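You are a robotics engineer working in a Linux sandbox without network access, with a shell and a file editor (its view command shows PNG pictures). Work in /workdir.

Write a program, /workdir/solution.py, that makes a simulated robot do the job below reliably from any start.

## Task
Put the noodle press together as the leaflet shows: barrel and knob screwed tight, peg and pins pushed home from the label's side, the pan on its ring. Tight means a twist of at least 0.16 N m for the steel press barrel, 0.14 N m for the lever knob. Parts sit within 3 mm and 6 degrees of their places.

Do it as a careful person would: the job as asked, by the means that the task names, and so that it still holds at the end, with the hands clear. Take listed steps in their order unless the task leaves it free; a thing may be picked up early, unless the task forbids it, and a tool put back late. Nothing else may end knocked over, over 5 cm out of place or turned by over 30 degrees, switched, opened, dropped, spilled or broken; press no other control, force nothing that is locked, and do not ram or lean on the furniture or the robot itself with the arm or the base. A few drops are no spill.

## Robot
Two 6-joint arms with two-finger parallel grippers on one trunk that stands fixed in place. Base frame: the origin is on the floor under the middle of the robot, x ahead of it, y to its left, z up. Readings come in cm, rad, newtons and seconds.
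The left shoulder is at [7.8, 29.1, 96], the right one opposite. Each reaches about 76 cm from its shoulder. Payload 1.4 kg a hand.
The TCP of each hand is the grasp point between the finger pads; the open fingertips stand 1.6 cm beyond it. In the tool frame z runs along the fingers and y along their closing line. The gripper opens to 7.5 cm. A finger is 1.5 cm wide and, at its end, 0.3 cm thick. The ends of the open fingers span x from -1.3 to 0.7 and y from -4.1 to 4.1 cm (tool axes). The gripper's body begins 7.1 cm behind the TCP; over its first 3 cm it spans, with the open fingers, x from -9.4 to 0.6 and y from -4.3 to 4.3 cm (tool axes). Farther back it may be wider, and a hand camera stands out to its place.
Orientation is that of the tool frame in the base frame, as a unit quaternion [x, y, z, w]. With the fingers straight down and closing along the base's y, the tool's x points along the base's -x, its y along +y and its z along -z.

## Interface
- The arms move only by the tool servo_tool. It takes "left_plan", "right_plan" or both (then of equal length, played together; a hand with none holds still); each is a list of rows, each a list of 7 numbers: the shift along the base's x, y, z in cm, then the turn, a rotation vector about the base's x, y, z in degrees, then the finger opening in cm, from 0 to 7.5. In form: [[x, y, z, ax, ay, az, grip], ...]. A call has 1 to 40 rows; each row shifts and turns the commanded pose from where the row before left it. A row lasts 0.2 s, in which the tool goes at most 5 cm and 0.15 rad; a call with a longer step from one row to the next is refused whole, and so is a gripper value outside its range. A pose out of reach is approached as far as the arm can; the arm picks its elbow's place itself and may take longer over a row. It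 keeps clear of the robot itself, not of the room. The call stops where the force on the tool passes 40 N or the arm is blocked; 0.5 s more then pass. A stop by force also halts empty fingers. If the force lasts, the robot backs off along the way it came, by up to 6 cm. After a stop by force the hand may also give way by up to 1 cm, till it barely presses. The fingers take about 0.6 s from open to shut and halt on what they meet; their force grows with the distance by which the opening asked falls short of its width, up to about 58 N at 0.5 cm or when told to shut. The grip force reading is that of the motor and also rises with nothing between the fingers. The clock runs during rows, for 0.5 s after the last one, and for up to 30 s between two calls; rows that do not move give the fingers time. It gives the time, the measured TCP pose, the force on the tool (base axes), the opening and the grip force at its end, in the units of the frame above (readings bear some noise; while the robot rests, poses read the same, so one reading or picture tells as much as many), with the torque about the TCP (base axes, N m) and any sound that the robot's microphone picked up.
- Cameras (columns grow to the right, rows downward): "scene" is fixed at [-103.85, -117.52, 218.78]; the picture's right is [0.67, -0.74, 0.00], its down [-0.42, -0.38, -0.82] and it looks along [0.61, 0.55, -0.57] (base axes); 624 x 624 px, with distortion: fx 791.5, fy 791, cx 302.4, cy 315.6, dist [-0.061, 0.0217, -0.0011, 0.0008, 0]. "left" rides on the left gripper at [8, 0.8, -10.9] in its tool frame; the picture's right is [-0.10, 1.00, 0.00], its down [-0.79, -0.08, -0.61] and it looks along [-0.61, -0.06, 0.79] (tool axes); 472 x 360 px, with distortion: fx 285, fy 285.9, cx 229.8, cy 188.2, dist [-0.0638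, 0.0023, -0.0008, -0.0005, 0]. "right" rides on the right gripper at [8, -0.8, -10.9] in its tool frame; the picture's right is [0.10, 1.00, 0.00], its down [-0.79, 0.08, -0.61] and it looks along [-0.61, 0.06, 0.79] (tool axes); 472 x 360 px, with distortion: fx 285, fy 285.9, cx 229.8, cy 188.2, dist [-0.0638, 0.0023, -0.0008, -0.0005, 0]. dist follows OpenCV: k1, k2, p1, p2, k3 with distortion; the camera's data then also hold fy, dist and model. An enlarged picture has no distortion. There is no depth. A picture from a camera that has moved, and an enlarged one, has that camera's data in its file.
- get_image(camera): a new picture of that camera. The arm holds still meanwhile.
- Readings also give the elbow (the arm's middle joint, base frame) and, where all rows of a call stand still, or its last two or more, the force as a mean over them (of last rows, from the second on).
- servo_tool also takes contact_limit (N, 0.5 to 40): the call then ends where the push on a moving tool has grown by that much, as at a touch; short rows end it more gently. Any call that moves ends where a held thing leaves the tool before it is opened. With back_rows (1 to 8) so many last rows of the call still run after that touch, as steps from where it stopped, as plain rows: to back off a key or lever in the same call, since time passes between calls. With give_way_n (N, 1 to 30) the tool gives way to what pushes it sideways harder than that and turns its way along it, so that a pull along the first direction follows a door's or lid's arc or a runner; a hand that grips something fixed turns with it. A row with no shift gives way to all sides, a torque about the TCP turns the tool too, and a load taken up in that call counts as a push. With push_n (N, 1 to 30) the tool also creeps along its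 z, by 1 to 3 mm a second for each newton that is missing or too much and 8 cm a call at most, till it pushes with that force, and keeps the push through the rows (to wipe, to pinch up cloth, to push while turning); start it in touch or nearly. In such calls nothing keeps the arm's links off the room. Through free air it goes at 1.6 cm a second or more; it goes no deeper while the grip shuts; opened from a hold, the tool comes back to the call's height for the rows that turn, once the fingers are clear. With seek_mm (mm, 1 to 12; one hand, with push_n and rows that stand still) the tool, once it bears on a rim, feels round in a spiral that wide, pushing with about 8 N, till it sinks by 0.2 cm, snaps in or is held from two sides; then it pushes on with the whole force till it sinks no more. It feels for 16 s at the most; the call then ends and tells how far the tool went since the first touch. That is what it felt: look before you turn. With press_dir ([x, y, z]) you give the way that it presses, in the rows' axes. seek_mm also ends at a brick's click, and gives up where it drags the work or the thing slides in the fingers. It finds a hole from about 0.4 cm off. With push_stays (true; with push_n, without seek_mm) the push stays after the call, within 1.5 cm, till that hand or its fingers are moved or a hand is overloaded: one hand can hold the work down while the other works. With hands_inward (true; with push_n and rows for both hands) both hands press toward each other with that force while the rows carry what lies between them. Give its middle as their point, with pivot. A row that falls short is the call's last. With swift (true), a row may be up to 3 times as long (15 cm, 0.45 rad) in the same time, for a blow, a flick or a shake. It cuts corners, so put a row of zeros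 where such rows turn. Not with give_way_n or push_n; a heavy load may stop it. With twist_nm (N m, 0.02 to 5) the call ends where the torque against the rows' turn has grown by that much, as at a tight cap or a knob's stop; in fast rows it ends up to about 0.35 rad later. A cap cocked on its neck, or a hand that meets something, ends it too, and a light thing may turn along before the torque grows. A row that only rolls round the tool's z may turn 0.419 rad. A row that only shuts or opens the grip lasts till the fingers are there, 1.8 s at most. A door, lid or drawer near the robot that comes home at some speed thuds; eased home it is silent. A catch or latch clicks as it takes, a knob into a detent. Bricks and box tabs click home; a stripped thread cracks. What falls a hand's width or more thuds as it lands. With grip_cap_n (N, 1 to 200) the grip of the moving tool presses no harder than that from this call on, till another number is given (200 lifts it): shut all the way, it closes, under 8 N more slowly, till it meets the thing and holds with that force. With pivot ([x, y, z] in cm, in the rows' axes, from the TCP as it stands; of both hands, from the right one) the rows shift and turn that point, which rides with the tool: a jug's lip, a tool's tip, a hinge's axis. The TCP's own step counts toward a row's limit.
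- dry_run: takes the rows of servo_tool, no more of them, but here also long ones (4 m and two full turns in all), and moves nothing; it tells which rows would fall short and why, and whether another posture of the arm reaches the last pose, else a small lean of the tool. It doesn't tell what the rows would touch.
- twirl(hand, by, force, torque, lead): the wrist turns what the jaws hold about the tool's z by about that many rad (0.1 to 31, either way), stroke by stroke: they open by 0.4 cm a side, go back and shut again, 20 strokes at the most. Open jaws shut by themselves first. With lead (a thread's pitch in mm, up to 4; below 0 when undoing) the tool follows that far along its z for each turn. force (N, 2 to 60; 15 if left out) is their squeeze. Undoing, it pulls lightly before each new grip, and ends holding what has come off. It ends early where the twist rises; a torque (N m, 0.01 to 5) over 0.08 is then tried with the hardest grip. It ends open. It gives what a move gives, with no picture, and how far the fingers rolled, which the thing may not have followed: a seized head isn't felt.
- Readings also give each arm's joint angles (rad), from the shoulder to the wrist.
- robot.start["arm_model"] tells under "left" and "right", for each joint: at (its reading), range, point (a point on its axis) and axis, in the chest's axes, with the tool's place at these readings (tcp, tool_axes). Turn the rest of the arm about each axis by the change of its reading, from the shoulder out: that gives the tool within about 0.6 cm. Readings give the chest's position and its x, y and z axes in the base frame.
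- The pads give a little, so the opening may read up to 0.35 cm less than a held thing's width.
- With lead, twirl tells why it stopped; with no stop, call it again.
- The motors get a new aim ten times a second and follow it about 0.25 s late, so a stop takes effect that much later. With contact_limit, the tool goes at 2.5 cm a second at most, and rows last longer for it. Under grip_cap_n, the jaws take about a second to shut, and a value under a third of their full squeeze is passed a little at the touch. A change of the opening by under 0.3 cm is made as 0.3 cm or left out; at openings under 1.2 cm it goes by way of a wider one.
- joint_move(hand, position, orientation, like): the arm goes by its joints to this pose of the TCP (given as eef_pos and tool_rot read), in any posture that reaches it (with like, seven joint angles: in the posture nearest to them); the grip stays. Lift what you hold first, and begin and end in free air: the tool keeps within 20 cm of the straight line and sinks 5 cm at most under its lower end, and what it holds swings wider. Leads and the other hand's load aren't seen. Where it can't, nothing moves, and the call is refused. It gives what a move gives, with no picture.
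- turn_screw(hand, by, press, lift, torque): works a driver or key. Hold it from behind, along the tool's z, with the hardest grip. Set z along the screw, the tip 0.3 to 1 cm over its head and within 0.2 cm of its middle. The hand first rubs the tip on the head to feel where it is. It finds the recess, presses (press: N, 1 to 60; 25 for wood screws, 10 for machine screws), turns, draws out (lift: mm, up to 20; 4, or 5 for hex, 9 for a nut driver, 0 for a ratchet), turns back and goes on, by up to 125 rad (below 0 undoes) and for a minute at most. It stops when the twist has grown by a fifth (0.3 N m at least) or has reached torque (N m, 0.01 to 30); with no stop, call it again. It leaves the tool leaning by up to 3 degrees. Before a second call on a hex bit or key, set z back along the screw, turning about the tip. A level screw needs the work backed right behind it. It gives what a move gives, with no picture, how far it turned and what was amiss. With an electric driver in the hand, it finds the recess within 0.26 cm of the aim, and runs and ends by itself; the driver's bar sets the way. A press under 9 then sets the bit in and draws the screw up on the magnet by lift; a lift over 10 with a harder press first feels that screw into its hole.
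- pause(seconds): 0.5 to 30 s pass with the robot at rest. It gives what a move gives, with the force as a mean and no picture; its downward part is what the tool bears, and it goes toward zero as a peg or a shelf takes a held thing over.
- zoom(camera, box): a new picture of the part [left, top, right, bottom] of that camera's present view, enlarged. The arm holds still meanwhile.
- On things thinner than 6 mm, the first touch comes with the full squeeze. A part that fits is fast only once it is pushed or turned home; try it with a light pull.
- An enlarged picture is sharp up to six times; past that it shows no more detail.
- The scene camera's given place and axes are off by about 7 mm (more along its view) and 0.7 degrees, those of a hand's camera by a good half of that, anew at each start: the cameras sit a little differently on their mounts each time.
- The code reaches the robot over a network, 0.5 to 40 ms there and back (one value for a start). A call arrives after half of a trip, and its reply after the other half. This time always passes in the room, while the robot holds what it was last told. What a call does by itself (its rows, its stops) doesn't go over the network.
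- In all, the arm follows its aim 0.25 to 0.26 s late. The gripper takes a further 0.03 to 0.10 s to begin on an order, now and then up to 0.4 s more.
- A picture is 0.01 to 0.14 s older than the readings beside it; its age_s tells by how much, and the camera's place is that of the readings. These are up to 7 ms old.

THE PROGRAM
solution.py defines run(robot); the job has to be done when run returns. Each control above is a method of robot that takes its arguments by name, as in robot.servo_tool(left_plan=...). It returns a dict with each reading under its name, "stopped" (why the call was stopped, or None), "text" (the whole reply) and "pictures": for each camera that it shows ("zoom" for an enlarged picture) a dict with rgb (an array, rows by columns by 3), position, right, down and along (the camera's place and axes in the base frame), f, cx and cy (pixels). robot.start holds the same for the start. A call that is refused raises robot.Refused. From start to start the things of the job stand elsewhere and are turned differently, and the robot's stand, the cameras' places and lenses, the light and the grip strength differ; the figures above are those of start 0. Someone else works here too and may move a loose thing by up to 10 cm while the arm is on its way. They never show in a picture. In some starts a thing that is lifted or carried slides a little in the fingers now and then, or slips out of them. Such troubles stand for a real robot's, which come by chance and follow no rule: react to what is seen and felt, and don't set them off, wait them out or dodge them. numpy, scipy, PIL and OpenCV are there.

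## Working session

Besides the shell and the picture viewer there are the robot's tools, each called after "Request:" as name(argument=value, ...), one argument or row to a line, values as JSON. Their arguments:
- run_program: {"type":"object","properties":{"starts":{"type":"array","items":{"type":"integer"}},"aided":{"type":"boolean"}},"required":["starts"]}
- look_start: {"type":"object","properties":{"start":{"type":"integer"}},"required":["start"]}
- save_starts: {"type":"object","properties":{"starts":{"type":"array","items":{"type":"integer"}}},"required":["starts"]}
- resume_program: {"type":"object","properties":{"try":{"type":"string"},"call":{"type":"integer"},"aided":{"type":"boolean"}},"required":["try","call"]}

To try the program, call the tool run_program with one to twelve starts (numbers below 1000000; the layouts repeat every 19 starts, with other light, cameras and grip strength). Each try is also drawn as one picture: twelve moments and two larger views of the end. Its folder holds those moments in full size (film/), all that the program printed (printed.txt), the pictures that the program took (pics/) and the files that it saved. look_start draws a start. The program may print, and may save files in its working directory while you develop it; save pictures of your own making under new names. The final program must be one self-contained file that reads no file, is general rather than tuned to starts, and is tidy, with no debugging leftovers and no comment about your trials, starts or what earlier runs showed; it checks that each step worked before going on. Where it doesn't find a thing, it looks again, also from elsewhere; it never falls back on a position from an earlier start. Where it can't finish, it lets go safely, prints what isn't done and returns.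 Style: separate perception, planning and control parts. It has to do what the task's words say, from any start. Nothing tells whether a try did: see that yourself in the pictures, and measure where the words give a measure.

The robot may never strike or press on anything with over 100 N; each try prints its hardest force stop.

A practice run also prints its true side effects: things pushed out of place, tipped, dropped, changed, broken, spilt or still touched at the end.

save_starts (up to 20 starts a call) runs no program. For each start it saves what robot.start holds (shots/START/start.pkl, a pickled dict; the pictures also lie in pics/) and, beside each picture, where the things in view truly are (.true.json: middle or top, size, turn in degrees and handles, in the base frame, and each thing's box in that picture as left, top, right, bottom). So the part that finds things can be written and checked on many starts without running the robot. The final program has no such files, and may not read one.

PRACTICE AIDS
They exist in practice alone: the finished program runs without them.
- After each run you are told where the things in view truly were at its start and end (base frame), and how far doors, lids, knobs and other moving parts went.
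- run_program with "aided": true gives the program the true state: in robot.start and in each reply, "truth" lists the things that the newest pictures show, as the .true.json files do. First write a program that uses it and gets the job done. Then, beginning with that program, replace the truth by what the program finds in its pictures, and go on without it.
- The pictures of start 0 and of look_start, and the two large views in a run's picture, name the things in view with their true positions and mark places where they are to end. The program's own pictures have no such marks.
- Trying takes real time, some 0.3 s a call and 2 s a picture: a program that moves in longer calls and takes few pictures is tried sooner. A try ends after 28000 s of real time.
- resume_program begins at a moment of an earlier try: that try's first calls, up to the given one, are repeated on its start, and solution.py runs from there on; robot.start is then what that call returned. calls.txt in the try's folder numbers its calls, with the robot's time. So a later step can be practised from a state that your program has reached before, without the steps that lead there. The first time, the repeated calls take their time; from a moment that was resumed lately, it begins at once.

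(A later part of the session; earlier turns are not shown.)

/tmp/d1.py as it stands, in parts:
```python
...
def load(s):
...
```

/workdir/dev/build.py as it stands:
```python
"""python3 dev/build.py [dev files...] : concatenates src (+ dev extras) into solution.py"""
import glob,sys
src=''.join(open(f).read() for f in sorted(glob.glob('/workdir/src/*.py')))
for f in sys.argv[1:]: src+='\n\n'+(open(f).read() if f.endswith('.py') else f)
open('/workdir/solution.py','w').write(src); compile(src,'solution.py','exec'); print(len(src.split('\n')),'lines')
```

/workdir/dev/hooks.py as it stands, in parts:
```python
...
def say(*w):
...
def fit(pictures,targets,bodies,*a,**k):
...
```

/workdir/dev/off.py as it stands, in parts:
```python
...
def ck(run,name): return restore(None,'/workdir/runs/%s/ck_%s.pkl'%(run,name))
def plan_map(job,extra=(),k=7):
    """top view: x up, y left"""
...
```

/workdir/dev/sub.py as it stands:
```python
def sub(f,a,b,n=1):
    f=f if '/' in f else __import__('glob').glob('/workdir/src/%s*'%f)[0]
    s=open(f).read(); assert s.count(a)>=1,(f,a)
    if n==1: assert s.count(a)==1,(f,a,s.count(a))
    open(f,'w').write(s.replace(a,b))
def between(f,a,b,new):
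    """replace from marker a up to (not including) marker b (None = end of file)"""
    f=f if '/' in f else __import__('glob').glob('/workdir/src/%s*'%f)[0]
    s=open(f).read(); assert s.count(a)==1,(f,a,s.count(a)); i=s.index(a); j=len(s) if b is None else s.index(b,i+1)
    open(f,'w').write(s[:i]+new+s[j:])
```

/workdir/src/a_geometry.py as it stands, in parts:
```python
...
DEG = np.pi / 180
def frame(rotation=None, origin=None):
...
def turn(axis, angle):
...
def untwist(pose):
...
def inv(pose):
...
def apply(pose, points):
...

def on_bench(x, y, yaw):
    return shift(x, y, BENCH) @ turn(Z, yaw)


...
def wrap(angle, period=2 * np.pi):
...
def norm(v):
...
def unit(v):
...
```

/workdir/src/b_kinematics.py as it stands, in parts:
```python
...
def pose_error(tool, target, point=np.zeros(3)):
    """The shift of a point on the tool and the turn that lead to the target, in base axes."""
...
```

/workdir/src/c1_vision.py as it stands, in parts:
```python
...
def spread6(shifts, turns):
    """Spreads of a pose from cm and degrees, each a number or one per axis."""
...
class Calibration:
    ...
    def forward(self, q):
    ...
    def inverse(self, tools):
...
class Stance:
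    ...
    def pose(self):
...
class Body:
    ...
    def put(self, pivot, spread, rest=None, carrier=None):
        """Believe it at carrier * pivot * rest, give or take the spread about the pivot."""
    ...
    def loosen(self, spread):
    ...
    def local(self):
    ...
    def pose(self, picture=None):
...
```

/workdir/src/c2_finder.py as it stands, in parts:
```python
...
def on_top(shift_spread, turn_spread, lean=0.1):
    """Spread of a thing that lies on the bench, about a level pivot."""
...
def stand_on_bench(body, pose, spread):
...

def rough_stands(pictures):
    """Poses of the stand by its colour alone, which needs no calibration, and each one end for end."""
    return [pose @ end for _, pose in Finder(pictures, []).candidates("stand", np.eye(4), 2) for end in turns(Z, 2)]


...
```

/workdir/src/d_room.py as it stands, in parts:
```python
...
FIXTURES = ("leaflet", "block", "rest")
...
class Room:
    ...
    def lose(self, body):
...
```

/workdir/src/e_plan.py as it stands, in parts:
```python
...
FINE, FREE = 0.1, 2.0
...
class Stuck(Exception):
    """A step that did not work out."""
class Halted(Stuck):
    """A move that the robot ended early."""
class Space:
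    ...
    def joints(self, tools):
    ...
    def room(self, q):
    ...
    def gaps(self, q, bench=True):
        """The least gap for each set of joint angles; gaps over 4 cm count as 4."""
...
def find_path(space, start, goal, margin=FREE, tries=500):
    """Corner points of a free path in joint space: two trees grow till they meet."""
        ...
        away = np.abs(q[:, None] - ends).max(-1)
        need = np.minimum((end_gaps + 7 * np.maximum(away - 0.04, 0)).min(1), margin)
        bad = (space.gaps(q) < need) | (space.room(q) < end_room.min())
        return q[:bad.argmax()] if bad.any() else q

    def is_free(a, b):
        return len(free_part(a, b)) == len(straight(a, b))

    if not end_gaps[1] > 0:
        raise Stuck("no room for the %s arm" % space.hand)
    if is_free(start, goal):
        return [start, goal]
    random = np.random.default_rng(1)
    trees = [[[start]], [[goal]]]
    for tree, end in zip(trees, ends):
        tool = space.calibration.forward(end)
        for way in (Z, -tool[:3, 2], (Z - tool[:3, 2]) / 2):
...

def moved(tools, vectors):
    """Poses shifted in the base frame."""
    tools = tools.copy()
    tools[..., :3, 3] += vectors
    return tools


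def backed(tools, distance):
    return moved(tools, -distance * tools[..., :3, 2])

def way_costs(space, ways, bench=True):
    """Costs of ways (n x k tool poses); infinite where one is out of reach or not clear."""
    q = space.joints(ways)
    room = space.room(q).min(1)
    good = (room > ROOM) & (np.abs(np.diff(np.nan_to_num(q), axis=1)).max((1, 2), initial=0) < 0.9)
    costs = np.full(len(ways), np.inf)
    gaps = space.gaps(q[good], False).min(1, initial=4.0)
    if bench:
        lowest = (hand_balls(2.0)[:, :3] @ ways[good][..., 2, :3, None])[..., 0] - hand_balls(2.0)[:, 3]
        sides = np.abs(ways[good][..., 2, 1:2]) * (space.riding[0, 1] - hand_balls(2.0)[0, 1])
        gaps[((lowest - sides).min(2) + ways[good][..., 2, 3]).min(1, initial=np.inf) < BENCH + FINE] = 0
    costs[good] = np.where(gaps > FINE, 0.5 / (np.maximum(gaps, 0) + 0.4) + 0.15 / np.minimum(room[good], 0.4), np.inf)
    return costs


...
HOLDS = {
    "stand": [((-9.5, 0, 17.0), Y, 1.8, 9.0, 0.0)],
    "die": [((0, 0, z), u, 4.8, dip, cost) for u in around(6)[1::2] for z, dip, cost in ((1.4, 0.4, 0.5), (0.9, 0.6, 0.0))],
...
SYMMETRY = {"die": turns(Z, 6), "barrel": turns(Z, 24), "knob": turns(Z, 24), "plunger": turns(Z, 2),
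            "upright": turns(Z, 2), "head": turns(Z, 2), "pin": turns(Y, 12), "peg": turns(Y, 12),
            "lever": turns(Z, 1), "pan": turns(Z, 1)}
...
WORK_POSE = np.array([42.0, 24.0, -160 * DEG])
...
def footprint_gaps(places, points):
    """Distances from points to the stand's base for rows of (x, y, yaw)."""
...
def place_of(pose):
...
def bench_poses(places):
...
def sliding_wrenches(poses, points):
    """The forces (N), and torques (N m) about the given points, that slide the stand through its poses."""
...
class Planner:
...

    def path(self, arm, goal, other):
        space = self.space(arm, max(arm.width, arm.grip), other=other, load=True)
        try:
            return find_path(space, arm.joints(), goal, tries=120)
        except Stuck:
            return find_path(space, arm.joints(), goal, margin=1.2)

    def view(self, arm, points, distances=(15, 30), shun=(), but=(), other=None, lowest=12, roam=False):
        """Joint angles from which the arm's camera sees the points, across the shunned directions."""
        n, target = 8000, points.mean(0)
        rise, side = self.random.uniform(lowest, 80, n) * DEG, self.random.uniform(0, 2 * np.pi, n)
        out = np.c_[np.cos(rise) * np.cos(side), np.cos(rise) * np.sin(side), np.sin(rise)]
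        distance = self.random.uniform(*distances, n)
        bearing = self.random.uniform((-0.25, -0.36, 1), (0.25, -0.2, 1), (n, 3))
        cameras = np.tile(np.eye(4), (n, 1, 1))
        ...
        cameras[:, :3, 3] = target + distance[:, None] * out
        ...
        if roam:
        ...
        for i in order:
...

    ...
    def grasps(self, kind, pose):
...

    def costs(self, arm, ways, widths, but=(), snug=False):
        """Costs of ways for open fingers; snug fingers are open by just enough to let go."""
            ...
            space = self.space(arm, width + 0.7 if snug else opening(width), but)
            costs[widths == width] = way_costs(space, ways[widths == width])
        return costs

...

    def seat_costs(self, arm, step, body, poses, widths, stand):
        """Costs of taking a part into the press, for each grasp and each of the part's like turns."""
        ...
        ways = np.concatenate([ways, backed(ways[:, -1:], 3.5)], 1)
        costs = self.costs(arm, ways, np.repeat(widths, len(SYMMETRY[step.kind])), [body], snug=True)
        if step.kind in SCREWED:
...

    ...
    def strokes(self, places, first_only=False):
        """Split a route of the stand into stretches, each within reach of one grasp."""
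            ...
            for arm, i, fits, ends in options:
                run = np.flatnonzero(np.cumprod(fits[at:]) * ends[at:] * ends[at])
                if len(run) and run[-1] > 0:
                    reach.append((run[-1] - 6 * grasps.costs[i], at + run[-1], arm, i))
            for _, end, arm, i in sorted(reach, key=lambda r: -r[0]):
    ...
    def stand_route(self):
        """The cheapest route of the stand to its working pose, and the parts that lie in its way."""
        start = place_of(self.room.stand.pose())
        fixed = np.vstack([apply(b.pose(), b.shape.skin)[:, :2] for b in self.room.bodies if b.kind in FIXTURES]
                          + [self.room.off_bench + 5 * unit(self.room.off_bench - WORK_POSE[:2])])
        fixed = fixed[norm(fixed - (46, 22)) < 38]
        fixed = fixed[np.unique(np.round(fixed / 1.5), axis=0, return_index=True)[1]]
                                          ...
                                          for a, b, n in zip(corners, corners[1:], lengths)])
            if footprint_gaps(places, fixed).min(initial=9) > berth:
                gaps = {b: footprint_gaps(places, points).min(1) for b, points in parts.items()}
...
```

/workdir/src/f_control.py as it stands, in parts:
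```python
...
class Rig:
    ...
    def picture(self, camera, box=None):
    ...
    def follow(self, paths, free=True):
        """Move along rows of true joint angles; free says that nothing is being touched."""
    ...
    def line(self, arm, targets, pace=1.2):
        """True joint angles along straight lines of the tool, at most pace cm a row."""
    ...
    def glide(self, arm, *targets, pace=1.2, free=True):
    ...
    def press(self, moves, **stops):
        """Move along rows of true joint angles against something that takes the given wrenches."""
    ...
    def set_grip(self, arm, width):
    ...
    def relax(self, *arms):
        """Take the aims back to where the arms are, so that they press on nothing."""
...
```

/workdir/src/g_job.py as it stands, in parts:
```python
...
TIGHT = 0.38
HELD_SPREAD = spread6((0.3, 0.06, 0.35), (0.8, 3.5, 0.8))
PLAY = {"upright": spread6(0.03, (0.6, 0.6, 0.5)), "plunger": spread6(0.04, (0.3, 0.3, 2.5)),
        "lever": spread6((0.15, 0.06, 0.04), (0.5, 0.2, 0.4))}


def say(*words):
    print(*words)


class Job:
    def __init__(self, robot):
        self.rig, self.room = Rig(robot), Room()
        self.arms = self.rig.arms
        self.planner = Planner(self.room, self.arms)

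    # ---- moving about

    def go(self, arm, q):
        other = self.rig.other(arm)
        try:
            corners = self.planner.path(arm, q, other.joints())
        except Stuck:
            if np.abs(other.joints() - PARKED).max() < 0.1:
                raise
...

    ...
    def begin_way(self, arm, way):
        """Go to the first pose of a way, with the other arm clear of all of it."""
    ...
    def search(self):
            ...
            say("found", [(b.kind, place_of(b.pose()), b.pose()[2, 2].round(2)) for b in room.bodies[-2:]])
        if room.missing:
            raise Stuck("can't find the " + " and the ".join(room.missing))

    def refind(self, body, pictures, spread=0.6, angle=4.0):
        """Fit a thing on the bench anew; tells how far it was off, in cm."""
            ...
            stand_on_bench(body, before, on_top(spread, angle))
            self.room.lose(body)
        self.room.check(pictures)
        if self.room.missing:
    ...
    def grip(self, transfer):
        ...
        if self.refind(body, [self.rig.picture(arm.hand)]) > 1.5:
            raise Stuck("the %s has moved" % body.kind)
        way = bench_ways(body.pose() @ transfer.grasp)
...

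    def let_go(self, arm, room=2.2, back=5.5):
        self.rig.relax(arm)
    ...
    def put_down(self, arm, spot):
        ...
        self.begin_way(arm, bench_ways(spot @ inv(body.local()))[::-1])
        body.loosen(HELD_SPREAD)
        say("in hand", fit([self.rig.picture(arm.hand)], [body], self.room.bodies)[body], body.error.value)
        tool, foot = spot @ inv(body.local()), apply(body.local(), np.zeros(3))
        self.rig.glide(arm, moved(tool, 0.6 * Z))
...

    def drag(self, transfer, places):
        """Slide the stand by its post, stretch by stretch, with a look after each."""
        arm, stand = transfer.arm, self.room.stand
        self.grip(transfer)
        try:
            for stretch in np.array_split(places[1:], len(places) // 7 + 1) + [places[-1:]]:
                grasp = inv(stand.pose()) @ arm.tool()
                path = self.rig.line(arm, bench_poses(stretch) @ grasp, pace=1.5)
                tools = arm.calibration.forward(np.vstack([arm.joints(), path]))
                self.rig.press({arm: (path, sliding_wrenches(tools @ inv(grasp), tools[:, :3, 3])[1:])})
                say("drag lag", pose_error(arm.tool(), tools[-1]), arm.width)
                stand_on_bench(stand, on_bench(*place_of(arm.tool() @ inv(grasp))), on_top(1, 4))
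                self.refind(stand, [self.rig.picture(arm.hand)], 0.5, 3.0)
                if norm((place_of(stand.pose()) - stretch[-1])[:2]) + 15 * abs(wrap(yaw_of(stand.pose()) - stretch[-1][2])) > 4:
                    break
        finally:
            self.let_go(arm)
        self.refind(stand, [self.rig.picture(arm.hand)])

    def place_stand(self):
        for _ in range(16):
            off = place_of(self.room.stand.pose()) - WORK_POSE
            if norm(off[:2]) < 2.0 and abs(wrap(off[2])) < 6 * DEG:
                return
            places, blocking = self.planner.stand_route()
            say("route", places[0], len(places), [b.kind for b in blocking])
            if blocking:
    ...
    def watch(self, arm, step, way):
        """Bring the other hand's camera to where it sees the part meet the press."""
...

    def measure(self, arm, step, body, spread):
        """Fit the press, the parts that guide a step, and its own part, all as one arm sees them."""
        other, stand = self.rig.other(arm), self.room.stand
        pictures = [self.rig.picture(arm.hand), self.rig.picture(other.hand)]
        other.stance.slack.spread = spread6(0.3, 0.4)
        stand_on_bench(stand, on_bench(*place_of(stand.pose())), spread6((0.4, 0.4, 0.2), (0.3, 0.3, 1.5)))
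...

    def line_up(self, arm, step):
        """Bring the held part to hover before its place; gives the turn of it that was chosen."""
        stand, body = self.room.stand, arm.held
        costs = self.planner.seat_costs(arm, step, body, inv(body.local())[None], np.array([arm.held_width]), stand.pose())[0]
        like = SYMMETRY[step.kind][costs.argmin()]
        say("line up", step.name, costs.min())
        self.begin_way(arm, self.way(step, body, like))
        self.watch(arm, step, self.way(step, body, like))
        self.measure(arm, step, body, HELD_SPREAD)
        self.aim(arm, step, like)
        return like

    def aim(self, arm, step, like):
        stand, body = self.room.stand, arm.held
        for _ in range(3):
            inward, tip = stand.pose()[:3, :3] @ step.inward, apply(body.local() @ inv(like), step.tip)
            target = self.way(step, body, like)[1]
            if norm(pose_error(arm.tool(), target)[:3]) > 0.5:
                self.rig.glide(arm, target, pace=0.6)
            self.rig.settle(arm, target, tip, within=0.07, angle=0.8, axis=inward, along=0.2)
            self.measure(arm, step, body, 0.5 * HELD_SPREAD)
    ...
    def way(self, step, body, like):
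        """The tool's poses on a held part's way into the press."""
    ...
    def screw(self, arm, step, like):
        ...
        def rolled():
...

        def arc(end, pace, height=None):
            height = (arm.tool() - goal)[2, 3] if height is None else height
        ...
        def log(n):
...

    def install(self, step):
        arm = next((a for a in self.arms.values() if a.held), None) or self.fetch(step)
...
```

```bash
cd /workdir && grep -B6 -A3 "left the tool" runs/017_start*/printed.txt | cut -c1-220 | head -50; grep -h "left the tool" runs/017_start*/calls.txt | cut -c1-400 | head -3; sed -n '/CHECKPOINT cal/,/CHECKPOINT stand/p' runs/022_start{14,16}/printed.txt | grep -v "relay\|in hand" | grep "stand\|drag\|route" | cut -c1-150 | head -70
```

```text
runs/017_start14/printed.txt-[118] grip peg left 1.48 [ 0.1  -0.05  0.06 -0.   -0.   -0.  ]
runs/017_start14/printed.txt-[121] in hand (0.7677065105060474, 79) [-0.16  0.05 -0.05 -0.    0.03  0.  ]
runs/017_start14/printed.txt-[127] refind peg 0.71 114 [-0.05  0.14 -0.  ]
runs/017_start14/printed.txt-[127] route [48.26 33.03 -0.  ] 33 []
runs/017_start14/printed.txt-[129] refind stand 0.73 274 [0.05 0.08 0.  ]
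runs/017_start14/printed.txt-[133] grip stand left 3.6 [-0.1  -0.02  0.06 -0.    0.    0.  ]
runs/017_start14/printed.txt:[134] !! [] stopped in row 30 (left hand): the held thing left the tool; the commanded pose is now the measured one
runs/017_start14/printed.txt:[134] TROUBLE stopped in row 30 (left hand): the held thing left the tool; the commanded pose is now the measured one
runs/017_start14/printed.txt-[135] route [48.31 33.11  0.  ] 34 []
runs/017_start14/printed.txt-[137] refind stand 0.19 339 [-0.08  3.38 -0.05]
runs/017_start14/printed.txt-[137] refind stand 0.22 344 [ 2.62 -0.62 -0.42]
--
runs/017_start14/printed.txt-[152] found [('barrel', array([30.91, 46.44,  0.01]), np.float64(1.0)), ('lever', array([53.14, 53.21,  0.25]), np.float64(1.0))]
runs/017_start14/printed.txt-[152] route [47.08 33.47 -0.49] 27 ['lever']
runs/017_start14/printed.txt-[152] TROUBLE no way to take the lever
runs/017_start14/printed.txt-[153] route [47.08 33.47 -0.49] 28 []
runs/017_start14/printed.txt-[155] refind stand 0.73 285 [ 0.07  0.12 -0.  ]
runs/017_start14/printed.txt-[158] grip stand left 3.6 [-0.05  0.07  0.04  0.    0.    0.  ]
runs/017_start14/printed.txt:[159] !! [] stopped in row 32 (left hand): the held thing left the tool; the commanded pose is now the measured one
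runs/017_start14/printed.txt:[159] TROUBLE stopped in row 32 (left hand): the held thing left the tool; the commanded pose is now the measured one
runs/017_start14/printed.txt-Traceback (most recent call last):
runs/017_start14/printed.txt-  File "solution.py", line 2272, in run
runs/017_start14/printed.txt-    job.persist(job.place_stand); checkpoint(job,'stand')
--
runs/017_start14/printed.txt-    ~~~~~~~~~~~~~~~^^^^^^^^^^^^^^^^^^^^^^^^^
runs/017_start14/printed.txt-  File "solution.py", line 1800, in follow
runs/017_start14/printed.txt-    self.play({arm: arm.aims_along(path) for arm, path in paths.items()}, rest=int(free))
runs/017_start14/printed.txt-    ~~~~~~~~~^^^^^^^^^^^^^^^^^^^^^^^^^^^^^^^^^^^^^^^^^^^^^^^^^^^^^^^^^^^^^^^^^^^^^^^^^^^^
runs/017_start14/printed.txt-  File "solution.py", line 1795, in play
runs/017_start14/printed.txt-    raise Stuck(str(reply["stopped"]))
runs/017_start14/printed.txt:<run_path>.Stuck: stopped in row 32 (left hand): the held thing left the tool; the commanded pose is now the measured one
[100] route [43.67 34.79 -0.01] 35 ['lever', 'upright', 'upright', 'peg']
[121] route [43.67 34.79 -0.01] 34 ['upright', 'upright', 'peg']
[136] route [43.67 34.79 -0.01] 34 ['upright', 'peg']
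[151] route [43.67 34.79 -0.01] 33 ['peg']
[167] route [43.67 34.79 -0.01] 35 []
[169] refind stand 0.66 263 [-0.01  0.   -0.  ]
[172] grip stand left 1.8 [-0.08  0.07  0.11  0.    0.01 -0.01]
[173] drag lag [ 1.02 -0.28 -0.03 -0.   -0.04 -0.03] 1.8
[174] refind stand 0.71 227 [ 0.83 -0.03  0.01]
[175] drag lag [ 0.2  -0.16  0.17 -0.    0.   -0.06] 2.12
[176] refind stand 0.67 245 [0.61 0.97 0.14]
[180] refind stand 0.63 260 [-0.21 -1.   -0.13]
[180] route [48.67 34.02 -0.66] 25 []
[182] refind stand 0.63 266 [-0.04 -0.02  0.  ]
[185] grip stand left 1.8 [-0.06 -0.06 -0.07 -0.    0.   -0.  ]
[186] drag lag [-0.19  0.73  0.07  0.04  0.01 -0.01] 1.8
[187] refind stand 0.71 228 [-0.16  0.63 -0.  ]
[188] drag lag [ 0.11  0.28  0.02  0.01  0.   -0.05] 1.94
[189] refind stand 0.68 243 [0.56 0.28 0.07]
[190] drag lag [ 0.23 -0.32  0.07 -0.01 -0.   -0.07] 2.03
[191] refind stand 0.69 250 [ 0.49 -0.21  0.06]
[192] drag lag [ 0.    0.33  0.04  0.    0.01 -0.08] 1.83
[193] refind stand 0.72 229 [-1.1   0.32 -0.1 ]
[197] refind stand 0.66 259 [-0.4  -0.05 -0.03]
[197] route [43.6  27.8  -1.89] 13 []
[199] refind stand 0.76 315 [0.08 0.11 0.  ]
[202] grip stand left 1.8 [-0.07 -0.04 -0.08 -0.    0.   -0.  ]
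[203] drag lag [-0.68 -0.38  0.2  -0.02  0.03 -0.06] 1.83
[204] refind stand 0.72 258 [-0.18 -0.48  0.03]
[205] drag lag [-0.68 -0.    0.27 -0.    0.02 -0.05] 1.86
[206] refind stand 0.73 251 [-0.26 -0.12  0.01]
[207] drag lag [ 0.15  0.43  0.04 -0.   -0.01  0.  ] 1.8
[208] refind stand 0.79 233 [-0.02  0.27 -0.03]
[212] refind stand 0.77 291 [ 0.1   0.09 -0.  ]
[212] CHECKPOINT stand real 466 s
[63] route [51.95 23.23  0.7 ] 32 ['lever', 'pin']
[81] route [51.95 23.23  0.7 ] 32 ['pin']
[110] route [51.95 23.23  0.7 ] 32 []
[112] refind stand 0.74 282 [-0.01  0.14  0.  ]
[117] grip stand right 1.8 [-0.    0.02 -0.13 -0.   -0.   -0.  ]
[118] drag lag [-0.9   0.32  0.2  -0.01 -0.    0.05] 1.88
[119] refind stand 0.71 291 [ 0.5  -0.48 -0.05]
[120] drag lag [-1.99  1.02  0.26  0.02  0.02  0.09] 1.95
[121] refind stand 0.73 288 [-0.07  0.46 -0.02]
[125] refind stand 0.78 299 [-1.14  0.08  0.09]
[125] route [50.88 20.72  1.55] 22 []
[128] refind stand 0.76 320 [ 0.07  0.03 -0.  ]
[134] grip stand left 1.8 [-0.02  0.05 -0.32 -0.    0.01 -0.01]
[135] drag lag [0.17 0.6  0.11 0.   0.01 0.06] 1.98
[136] refind stand 0.78 248 [ 0.56  0.45 -0.08]
[137] drag lag [0.09 0.89 0.05 0.01 0.01 0.08] 2.02
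[138] refind stand 0.79 247 [ 0.    0.24 -0.02]
[139] drag lag [-0.12  0.76 -0.01 -0.    0.01  0.07] 2.0
[140] refind stand 0.79 249 [-0.03 -0.1   0.  ]
[141] drag lag [ 0.09  0.2   0.1  -0.   -0.01  0.05] 1.93
[142] refind stand 0.8 240 [ 0.41 -0.28  0.03]
[143] drag lag [ 0.45 -0.08 -0.02 -0.   -0.01 -0.01] 1.82
[144] refind stand 0.79 236 [ 0.39 -0.39  0.04]
[148] refind stand 0.83 285 [-0.04 -0.02 -0.  ]
[148] CHECKPOINT stand real 348 s
```

View /workdir/runs/022_start14/fit_0350_upright.jpg

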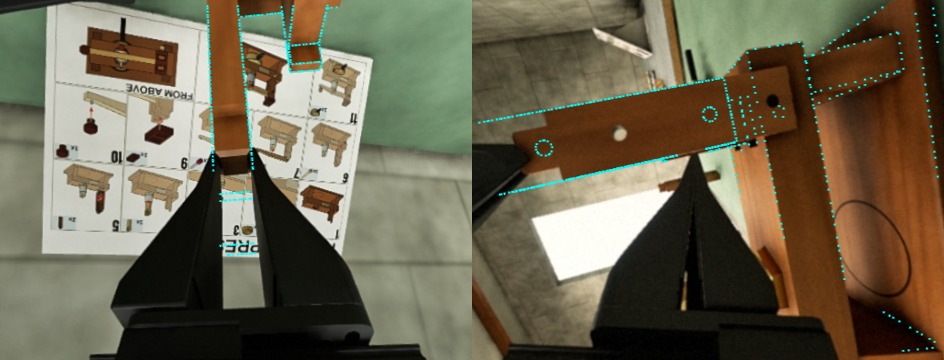

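View /workdir/runs/022_start0/fit_0152_stand.jpg

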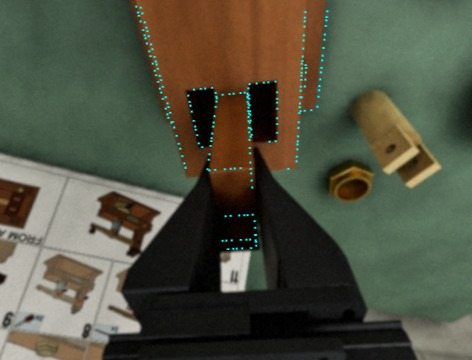

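```bash
cd /workdir
cat > /tmp/r2.py <<'E'
exec(open('/workdir/dev/off.py').read())
ims=[]
for s in (3,14):
    job=ck('022_start%d'%s,'cal'); ims.append(plan_map(job,[WORK_POSE],5))
for s in (0,1,3,9,12,14,16,17):
    job=ck('022_start%d'%s,'cal'); b=job.room.bench; print(s,b.min(0),b.max(0))
cv2.imwrite('/tmp/m.png',np.hstack(ims))
E
python3 /tmp/r2.py
```

```text
0 [ 24.  -50.5] [90. 86.]
1 [ 30.  -44.5] [96.  90.5]
3 [ 30. -40.] [96.  90.5]
9 [ 30. -40.] [97.5 90.5]
12 [ 25.5 -50.5] [90. 86.]
14 [ 19.5 -40. ] [87.  90.5]
16 [ 25.5 -46. ] [91.5 90.5]
17 [ 24. -61.] [91.5 78.5]
```

View /tmp/m.png

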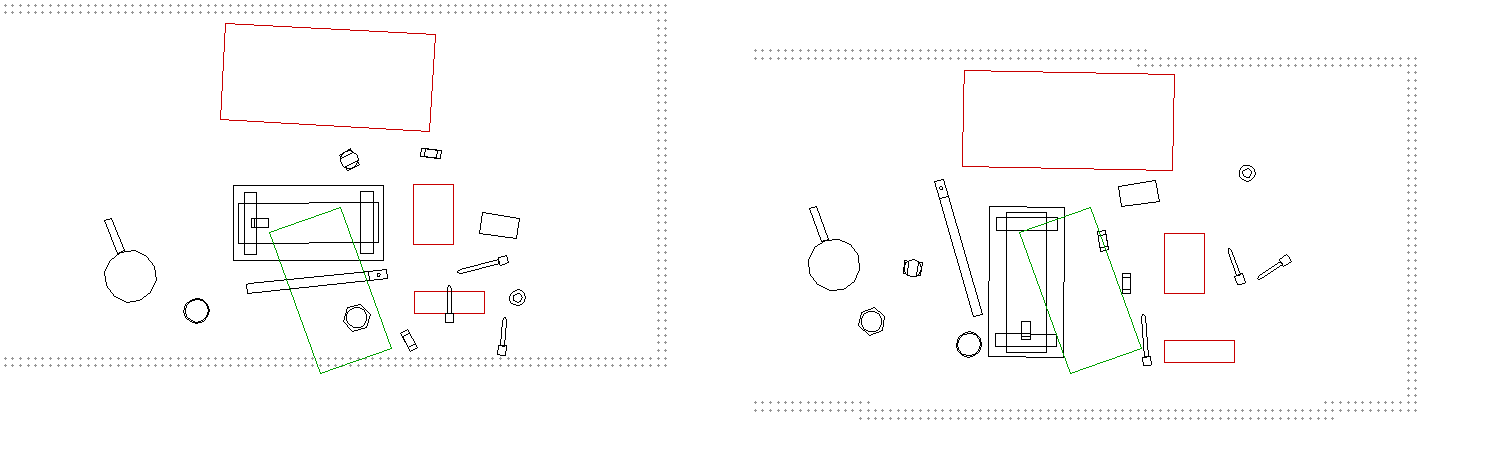

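```bash
cd /workdir && grep '!!' runs/022_start14/printed.txt | cut -c1-200 | head; sed -n '278,290p;297,300p' runs/022_start14/calls.txt | cut -c1-330; python3 - <<'E'
exec(open('/workdir/dev/off.py').read())
f=open('/workdir/runs/022_start14/moves.pkl','rb')
try:
  while 1:
    m=pickle.load(f)
    if 278<=m['call']<=289 or 295<=m['call']<=299: print(m['call'],m['who'][-2:],len(m['aims']),'read',m['read'].round(3),'lag',((m['aims'][-1]-m['read'])*100).round(1),m['width'],forward('left',m['read'])[:3,3])
except EOFError: pass
E
```

```text
[279] !! [] stopped in row 19 (left hand): the torque grew by the amount asked; the commanded pose is now the measured one
[289] !! [] stopped in row 24 (left hand): the held thing left the tool; the commanded pose is now the measured one
[299] !! [] stopped in row 9 (left hand): the torque grew by the amount asked; the commanded pose is now the measured one
[357] !! ['heard: thud'] stopped in row 2 (left hand): the held thing left the tool; the commanded pose is now the measured one
278 642.5 s servo_tool
279 647.5 s servo_tool
280 648.7 s servo_tool
281 649.8 s servo_tool
282 651.0 s servo_tool
283 652.1 s servo_tool
284 653.3 s servo_tool
285 654.4 s servo_tool
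286 655.4 s servo_tool
287 660.9 s servo_tool
288 662.4 s servo_tool
289 669.0 s servo_tool
290 670.1 s servo_tool
297 679.8 s servo_tool
298 681.2 s servo_tool
299 684.2 s servo_tool
300 685.4 s servo_tool
279 ['screw', 'press'] 84 read [ 0.29  0.39  1.66  1.14  1.56 -0.61] lag [   2.9  -20.7   27.8   -7.2   -3.2 -134. ] 4.41 [37.33 23.04 90.53]
280 ['screw', 'press'] 2 read [ 0.29  0.4   1.66  1.14  1.56 -0.6 ] lag [ 0.4  1.   0.9 -1.3 -0.9 -4. ] 4.41 [37.31 23.04 90.51]
281 ['screw', 'press'] 2 read [ 0.29  0.4   1.66  1.14  1.56 -0.62] lag [ 0.4  1.1  0.8 -1.2 -1.4 -5.1] 4.41 [37.32 22.98 90.51]
282 ['screw', 'press'] 2 read [ 0.29  0.4   1.66  1.14  1.56 -0.62] lag [-0.7  2.   0.8 -1.3  1.1 -4.2] 4.41 [37.37 23.22 90.49]
283 ['screw', 'press'] 2 read [ 0.29  0.4   1.66  1.14  1.56 -0.62] lag [ 0.6  2.   0.8 -1.2  1.3 -5.3] 4.41 [37.35 23.03 90.49]
284 ['screw', 'press'] 2 read [ 0.29  0.4   1.66  1.14  1.56 -0.63] lag [ 0.8  2.   0.8 -1.2  1.4 -6.3] 4.41 [37.36 23.05 90.49]
285 ['screw', 'relax'] 3 read [ 0.29  0.39  1.66  1.14  1.56 -0.62] lag [-0.3 -1.   0.6 -0.3  0.4 -0.8] 4.41 [37.34 23.18 90.55]
286 ['screw', 'set_grip'] 1 read [ 0.29  0.39  1.66  1.14  1.56 -0.6 ] lag [-0.2 -1.   0.7 -0.5  0.4 -2.2] 5.83 [37.29 23.16 90.56]
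287 ['screw', 'follow'] 24 read [0.1  0.2  1.91 1.07 1.55 1.95] lag [ 0.1 -1.4  0.7 -1.  -1.2 -2.2] 5.83 [37.41 22.59 90.45]
288 ['screw', 'set_grip'] 1 read [0.1  0.2  1.91 1.07 1.55 1.97] lag [ 0.1 -1.3  0.4 -0.4 -1.1 -3.4] 4.52 [37.52 22.58 90.43]
289 ['screw', 'press'] 85 read [0.1  0.37 1.7  1.07 1.65 0.94] lag [  22.   -16.9   22.7   -0.5  -11.9 -289.6] 0.0 [39.07 24.32 90.01]
295 ['screw', 'relax'] 2 read [0.1  0.37 1.69 1.07 1.65 0.87] lag [-0.2 -0.4 -0.2  0.3  0.2 -1. ] 0.0 [39.07 24.61 90.02]
296 ['screw', 'set_grip'] 1 read [0.1  0.37 1.69 1.07 1.65 0.87] lag [-0.1 -0.4 -0.1 -0.4  0.2 -1. ] 5.74 [38.92 24.64 90.06]
297 ['screw', 'follow'] 10 read [0.09 0.2  1.91 1.07 1.53 1.9 ] lag [ 0.8 -0.3 -0.8 -0.4  0.5  1.5] 5.74 [37.2  22.4  90.51]
298 ['screw', 'set_grip'] 1 read [0.09 0.2  1.92 1.06 1.53 1.92] lag [ 0.7 -0.  -1.   1.   0.5  0.2] 4.55 [37.51 22.37 90.54]
299 ['screw', 'press'] 84 read [0.08 0.26 1.83 1.1  1.56 1.66] lag [  24.1   -5.1    7.6   -3.2   -2.6 -361.8] 4.41 [37.54 22.82 90.51]
```

```bash
cd /workdir && python3 - <<'E'
exec(open('dev/sub.py').read())
# stand: X grasp for short tows, bench margin
sub('e_','''    "stand": [((-9.5, 0, 17.0), Y, 1.8, 9.0, 0.0)],''','''    "stand": [((-9.5, 0, 17.0), Y, 1.8, 9.0, 0.0), ((-9.72, 0, 17.0), X, 3.55, 9.0, 2.0)],''')
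sub('e_','''                run = np.flatnonzero(np.cumprod(fits[at:]) * ends[at:] * ends[at])
''','''                run = np.flatnonzero(np.cumprod(fits[at:]) * ends[at:] * ends[at])
                run = run[run <= 7] if grasps.widths[i] > 3 else run
''')
sub('e_','''        fixed = np.vstack([apply(b.pose(), b.shape.skin)[:, :2] for b in self.room.bodies if b.kind in FIXTURES]
                          + [self.room.off_bench + 5 * unit(self.room.off_bench - WORK_POSE[:2])])
''','''        fixed = np.vstack([apply(b.pose(), b.shape.skin)[:, :2] for b in self.room.bodies if b.kind in FIXTURES])
        edge = cKDTree(self.room.off_bench)
''')
sub('e_','''            if footprint_gaps(places, fixed).min(initial=9) > berth:''','''            if footprint_gaps(places, fixed).min(initial=9) > berth and edge.query(places[:, :2])[0].min() > 10:''')
# lenient costs
sub('e_','''def way_costs(space, ways, bench=True):
    """Costs of ways (n x k tool poses); infinite where one is out of reach or not clear."""
    q = space.joints(ways)
    room = space.room(q).min(1)
''','''def way_costs(space, ways, bench=True, leeway=0.0):
    """Costs of ways (n x k tool poses); infinite where one is out of reach or not clear."""
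    q = space.joints(ways)
    room = space.room(q).min(1) + 0.15 * leeway
''')
sub('e_','''    gaps = space.gaps(q[good], False).min(1, initial=4.0)
''','''    gaps = space.gaps(q[good], False).min(1, initial=4.0) + leeway
''')
sub('e_','''    def costs(self, arm, ways, widths, but=(), snug=False):''','''    def costs(self, arm, ways, widths, but=(), snug=False, leeway=0.0):''')
sub('e_','''way_costs(space, ways[widths == width])''','''way_costs(space, ways[widths == width], leeway=leeway)''')
sub('e_','''    def seat_costs(self, arm, step, body, poses, widths, stand):''','''    def seat_costs(self, arm, step, body, poses, widths, stand, leeway=0.0):''')
sub('e_','''[body], snug=True)''','''[body], True, leeway)''')
sub('e_','''    if not end_gaps[1] > 0:''','''    if not end_gaps[1] > -0.5:''')
between('e_','    def path(self, arm, goal, other):','    def view(self','''    def path(self, arm, goal, other):
        """A path with as wide a berth as can be had; a load gets more, as it may slide in the fingers."""
        space = self.space(arm, max(arm.width, arm.grip), other=other, load=True)
        for margin in (3.5, FREE) if arm.held else (FREE,):
            try:
                return find_path(space, arm.joints(), goal, margin, tries=120)
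            except Stuck:
                pass
        return find_path(space, arm.joints(), goal, margin=1.2)

''')
# held-part fit
sub('c2_','''def rough_stands(pictures):''','''HELD_SPREAD = spread6((0.3, 0.06, 0.35), (0.8, 3.5, 0.8))


def fit_held(pictures, body, bodies):
    """Fit a part in the fingers, which may have slid down or drooped; gives the fit's quality."""
    body.loosen(HELD_SPREAD)
    tool, held = body.carrier.tool(), body.pivot @ body.rest
    down = -tool[2, :3] * (1, 0, 1)
    droop = np.sign(np.cross(apply(held, body.shape.middle), down)[1])
    tries = []
    for slide, angle in [(0, 0)] + [(d, 0) for d in (0.8, 1.6, 2.4, 3.2)] + list(itertools.product((0, 0.8), (10, 20, 32))):
        pivot = frame(origin=body.shape.middle * 0)
        body.put(pivot, HELD_SPREAD, turn(Y, droop * angle * DEG) @ moved(held, slide * down), body.carrier)
        quality, count = fit(pictures, [body], bodies)[body]
        tries.append((quality * count / (count + 15) + 0.04 * (not tries), quality, body.local()))
    _, quality, best = max(tries, key=lambda t: t[0])
    body.put(np.eye(4), HELD_SPREAD, best, body.carrier)
    return quality


def rough_stands(pictures):''')
sub('c2_','''        pivot = frame(origin=body.shape.middle * 0)
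        body.put(pivot, HELD''','''        body.put(np.eye(4), HELD''')
sub('g_','HELD_SPREAD = spread6((0.3, 0.06, 0.35), (0.8, 3.5, 0.8))\n','')
sub('e_','''def moved(tools, vectors):
    """Poses shifted in the base frame."""
    tools = tools.copy()
    tools[..., :3, 3] += vectors
    return tools


''','')
sub('a_','''def on_bench(x, y, yaw):''','''def moved(poses, vectors):
    """Poses shifted along the outer axes."""
    poses = poses.copy()
    poses[..., :3, 3] += vectors
    return poses


def on_bench(x, y, yaw):''')
# job
sub('g_','''        other = self.rig.other(arm)
        try:
            corners = self.planner.path(arm, q, other.joints())''','''        other = self.rig.other(arm)
        if not arm.held and arm.width > arm.grip + 1:
            self.rig.set_grip(arm, arm.grip)
        try:
            corners = self.planner.path(arm, q, other.joints())''')
sub('g_','''            raise Stuck("the %s has moved" % body.kind)''','''            self.room.lose(body)
            raise Stuck("the %s has moved" % body.kind)''')
sub('g_','''        body.loosen(HELD_SPREAD)
        say("in hand", fit([self.rig.picture(arm.hand)], [body], self.room.bodies)[body], body.error.value)
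''','''        self.check_hold(arm, [self.rig.picture(arm.hand)])
''')
sub('g_','''    def let_go(self, arm''','''    def check_hold(self, arm, pictures):
        """See how the part sits in the fingers; tells how far it has slid, in cm."""
        body = arm.held
        before = body.local()
        quality = fit_held(pictures, body, self.room.bodies)
        slid = norm(apply(body.local(), body.shape.skin) - apply(before, body.shape.skin)).max()
        say("hold" if slid < 0.7 else "SLID", body.kind, quality, slid, untwist(body.local() @ inv(before)), "down", -arm.tool()[2, :3])
        return slid

    def let_go(self, arm''')
between('g_','    def drag(self','    def place_stand','''    def drag(self, transfer, places):
        """Slide the stand by its post, stretch by stretch, with a look after each."""
        arm, stand = transfer.arm, self.room.stand
        self.grip(transfer)
        grasp = inv(stand.pose()) @ arm.tool()
        for stretch in np.array_split(places[1:], len(places) // 7 + 1) + [places[-1:]]:
            try:
                path = self.rig.line(arm, bench_poses(stretch) @ grasp, pace=1.5)
                tools = arm.calibration.forward(np.vstack([arm.joints(), path]))
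                self.rig.press({arm: (path, sliding_wrenches(tools @ inv(grasp), tools[:, :3, 3])[1:])})
            except Stuck:
                break
            finally:
                stand_on_bench(stand, on_bench(*place_of(arm.tool() @ inv(grasp))), on_top(0.7, 4, lean=1.0))
            quality, _ = fit([self.rig.picture(arm.hand)], [stand], self.room.bodies)[stand]
            say("drag lag", pose_error(arm.tool(), tools[-1]), arm.width, quality, stand.error.value)
            place = place_of(stand.pose())
            stand_on_bench(stand, on_bench(*place), on_top(0.7, 4))
            grasp = inv(stand.pose()) @ arm.tool()
            if (quality < 0.35 or norm((place - stretch[-1])[:2]) + 15 * abs(wrap(place[2] - stretch[-1][2])) > 4
                    or norm(grasp[:3, 3] - transfer.grasp[:3, 3]) > 0.9 or arm.width > transfer.width + 0.35):
                break
        self.let_go(arm)
        self.refind(stand, [self.rig.picture(arm.hand)])

''')
between('g_','    def line_up(self','    def aim(self','''    def line_up(self, arm, step):
        """Bring the held part to hover before its place; gives the turn of it that was chosen."""
        stand, body, other = self.room.stand, arm.held, self.rig.other(arm)
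        for _ in range(3):
            costs = self.planner.seat_costs(arm, step, body, inv(body.local())[None], np.array([arm.held_width]),
                                            stand.pose(), leeway=0.3)[0]
            say("line up", step.name, costs.min())
            if np.isinf(costs.min()):
                break
            like = SYMMETRY[step.kind][costs.argmin()]
            self.begin_way(arm, self.way(step, body, like))
            self.watch(arm, step, self.way(step, body, like))
            pictures = [self.rig.picture(arm.hand), self.rig.picture(other.hand)]
            if self.check_hold(arm, pictures) < 0.9:
                self.measure(arm, step, body, HELD_SPREAD, pictures)
                self.aim(arm, step, like)
                return like
        raise RuntimeError("regrasp")

''')
sub('g_','''    def measure(self, arm, step, body, spread):''','''    def measure(self, arm, step, body, spread, pictures=None):''')
sub('g_','''        pictures = [self.rig.picture(arm.hand), self.rig.picture(other.hand)]
        other.stance.slack''','''        pictures = pictures or [self.rig.picture(arm.hand), self.rig.picture(other.hand)]
        other.stance.slack''')
between('g_','        def arc(end, pace','    def install(self','''        def arc(start, end, pace, height):
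            angles = np.linspace(start, end, int(abs(end - start) / pace) + 2)
            return arm.calibration.inverse(np.array([moved(seat @ turn(Z, -a) @ grasp, height * Z) for a in angles]))

        def stroke(angles, **stops):
            """Turn on through some angles; tells whether the torque has come."""
            height = (arm.tool() - goal)[2, 3]
            for start, end in zip(angles, angles[1:]):
                self.rig.press({arm: (arc(start, end, 0.05, height)[1:], down)}, **stops)
                log("stroke")
                if norm((arm.tool() - goal)[:2, 3]) > 1.0:
                    raise Halted("the fingers walk off")
                if arm.torque[2] > TIGHT:
                    return True
            return False

        def regrip(angle):
            self.rig.relax(arm)
            self.rig.set_grip(arm, arm.held_width + 1.2)
            self.rig.follow({arm: arc(rolled(), angle, 0.12, 0.3)})
            self.rig.set_grip(arm, 0.0)

        def log(n):
            say(n, 'at', pose_error(goal, arm.tool())[:3], 'roll %.3f' % rolled(), 'F', arm.force, 'T', arm.torque, 'w', arm.width)

        self.rig.glide(arm, moved(goal, (step.depth - 0.3) * Z), pace=0.3, free=False)
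        arm.weight = 0.0
        for _ in range(16):
            try:
                if stroke(np.linspace(rolled(), on, 4), twist_nm=0.2):
                    return
            except Halted:
                regrip(max(back, rolled() - 0.6))
                if stroke(rolled() + 0.03 * np.arange(12)):
                    return
            regrip(back)
        raise Stuck("the %s does not tighten" % body.kind)

''')
E
cat > /tmp/r1.py <<'E'
exec(open('/workdir/dev/off.py').read())
for s in (0,1,3,9,12,14,16,17):
    job=ck('022_start%d'%s,'cal'); pl=job.planner; t=time.time()
    try:
        p,b=pl.stand_route(); print(s,len(p),[x.kind for x in b],[(t.arm.hand[0],t.width,len(q)) for t,q in pl.strokes(p)],round(time.time()-t))
    except Stuck as e: print(s,e)
E
python3 /tmp/r1.py
```

```text
0 21 ['lever', 'upright', 'peg'] [('l', np.float64(3.55), 8), ('l', np.float64(1.8), 14)] 0
1 25 ['lever'] [('l', np.float64(3.55), 8), ('l', np.float64(1.8), 18)] 1
3 18 ['lever', 'upright', 'die'] [('l', np.float64(3.55), 8), ('l', np.float64(1.8), 11)] 1
9 17 ['knob'] [('l', np.float64(3.55), 8), ('l', np.float64(1.8), 10)] 0
12 17 ['pan', 'lever', 'plunger', 'peg'] [('l', np.float64(3.55), 8), ('l', np.float64(1.8), 10)] 1
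14 35 ['lever', 'upright', 'upright', 'peg'] [('l', np.float64(1.8), 19), ('l', np.float64(1.8), 17)] 0
16 32 ['lever', 'pin'] [('r', np.float64(1.8), 11), ('l', np.float64(1.8), 22)] 1
17 19 ['lever', 'die'] [('l', np.float64(3.55), 8), ('l', np.float64(1.8), 12)] 1
```

```bash
cd /workdir && python3 - <<'E'
exec(open('dev/sub.py').read())
sub('g_','''        if room.missing:
            raise Stuck("can't find the "''','''        if room.missing:
            raise RuntimeError("can't find the "''')
E
python3 dev/build.py dev/hooks.py dev/exp1.py
```

```text
2530 lines
```

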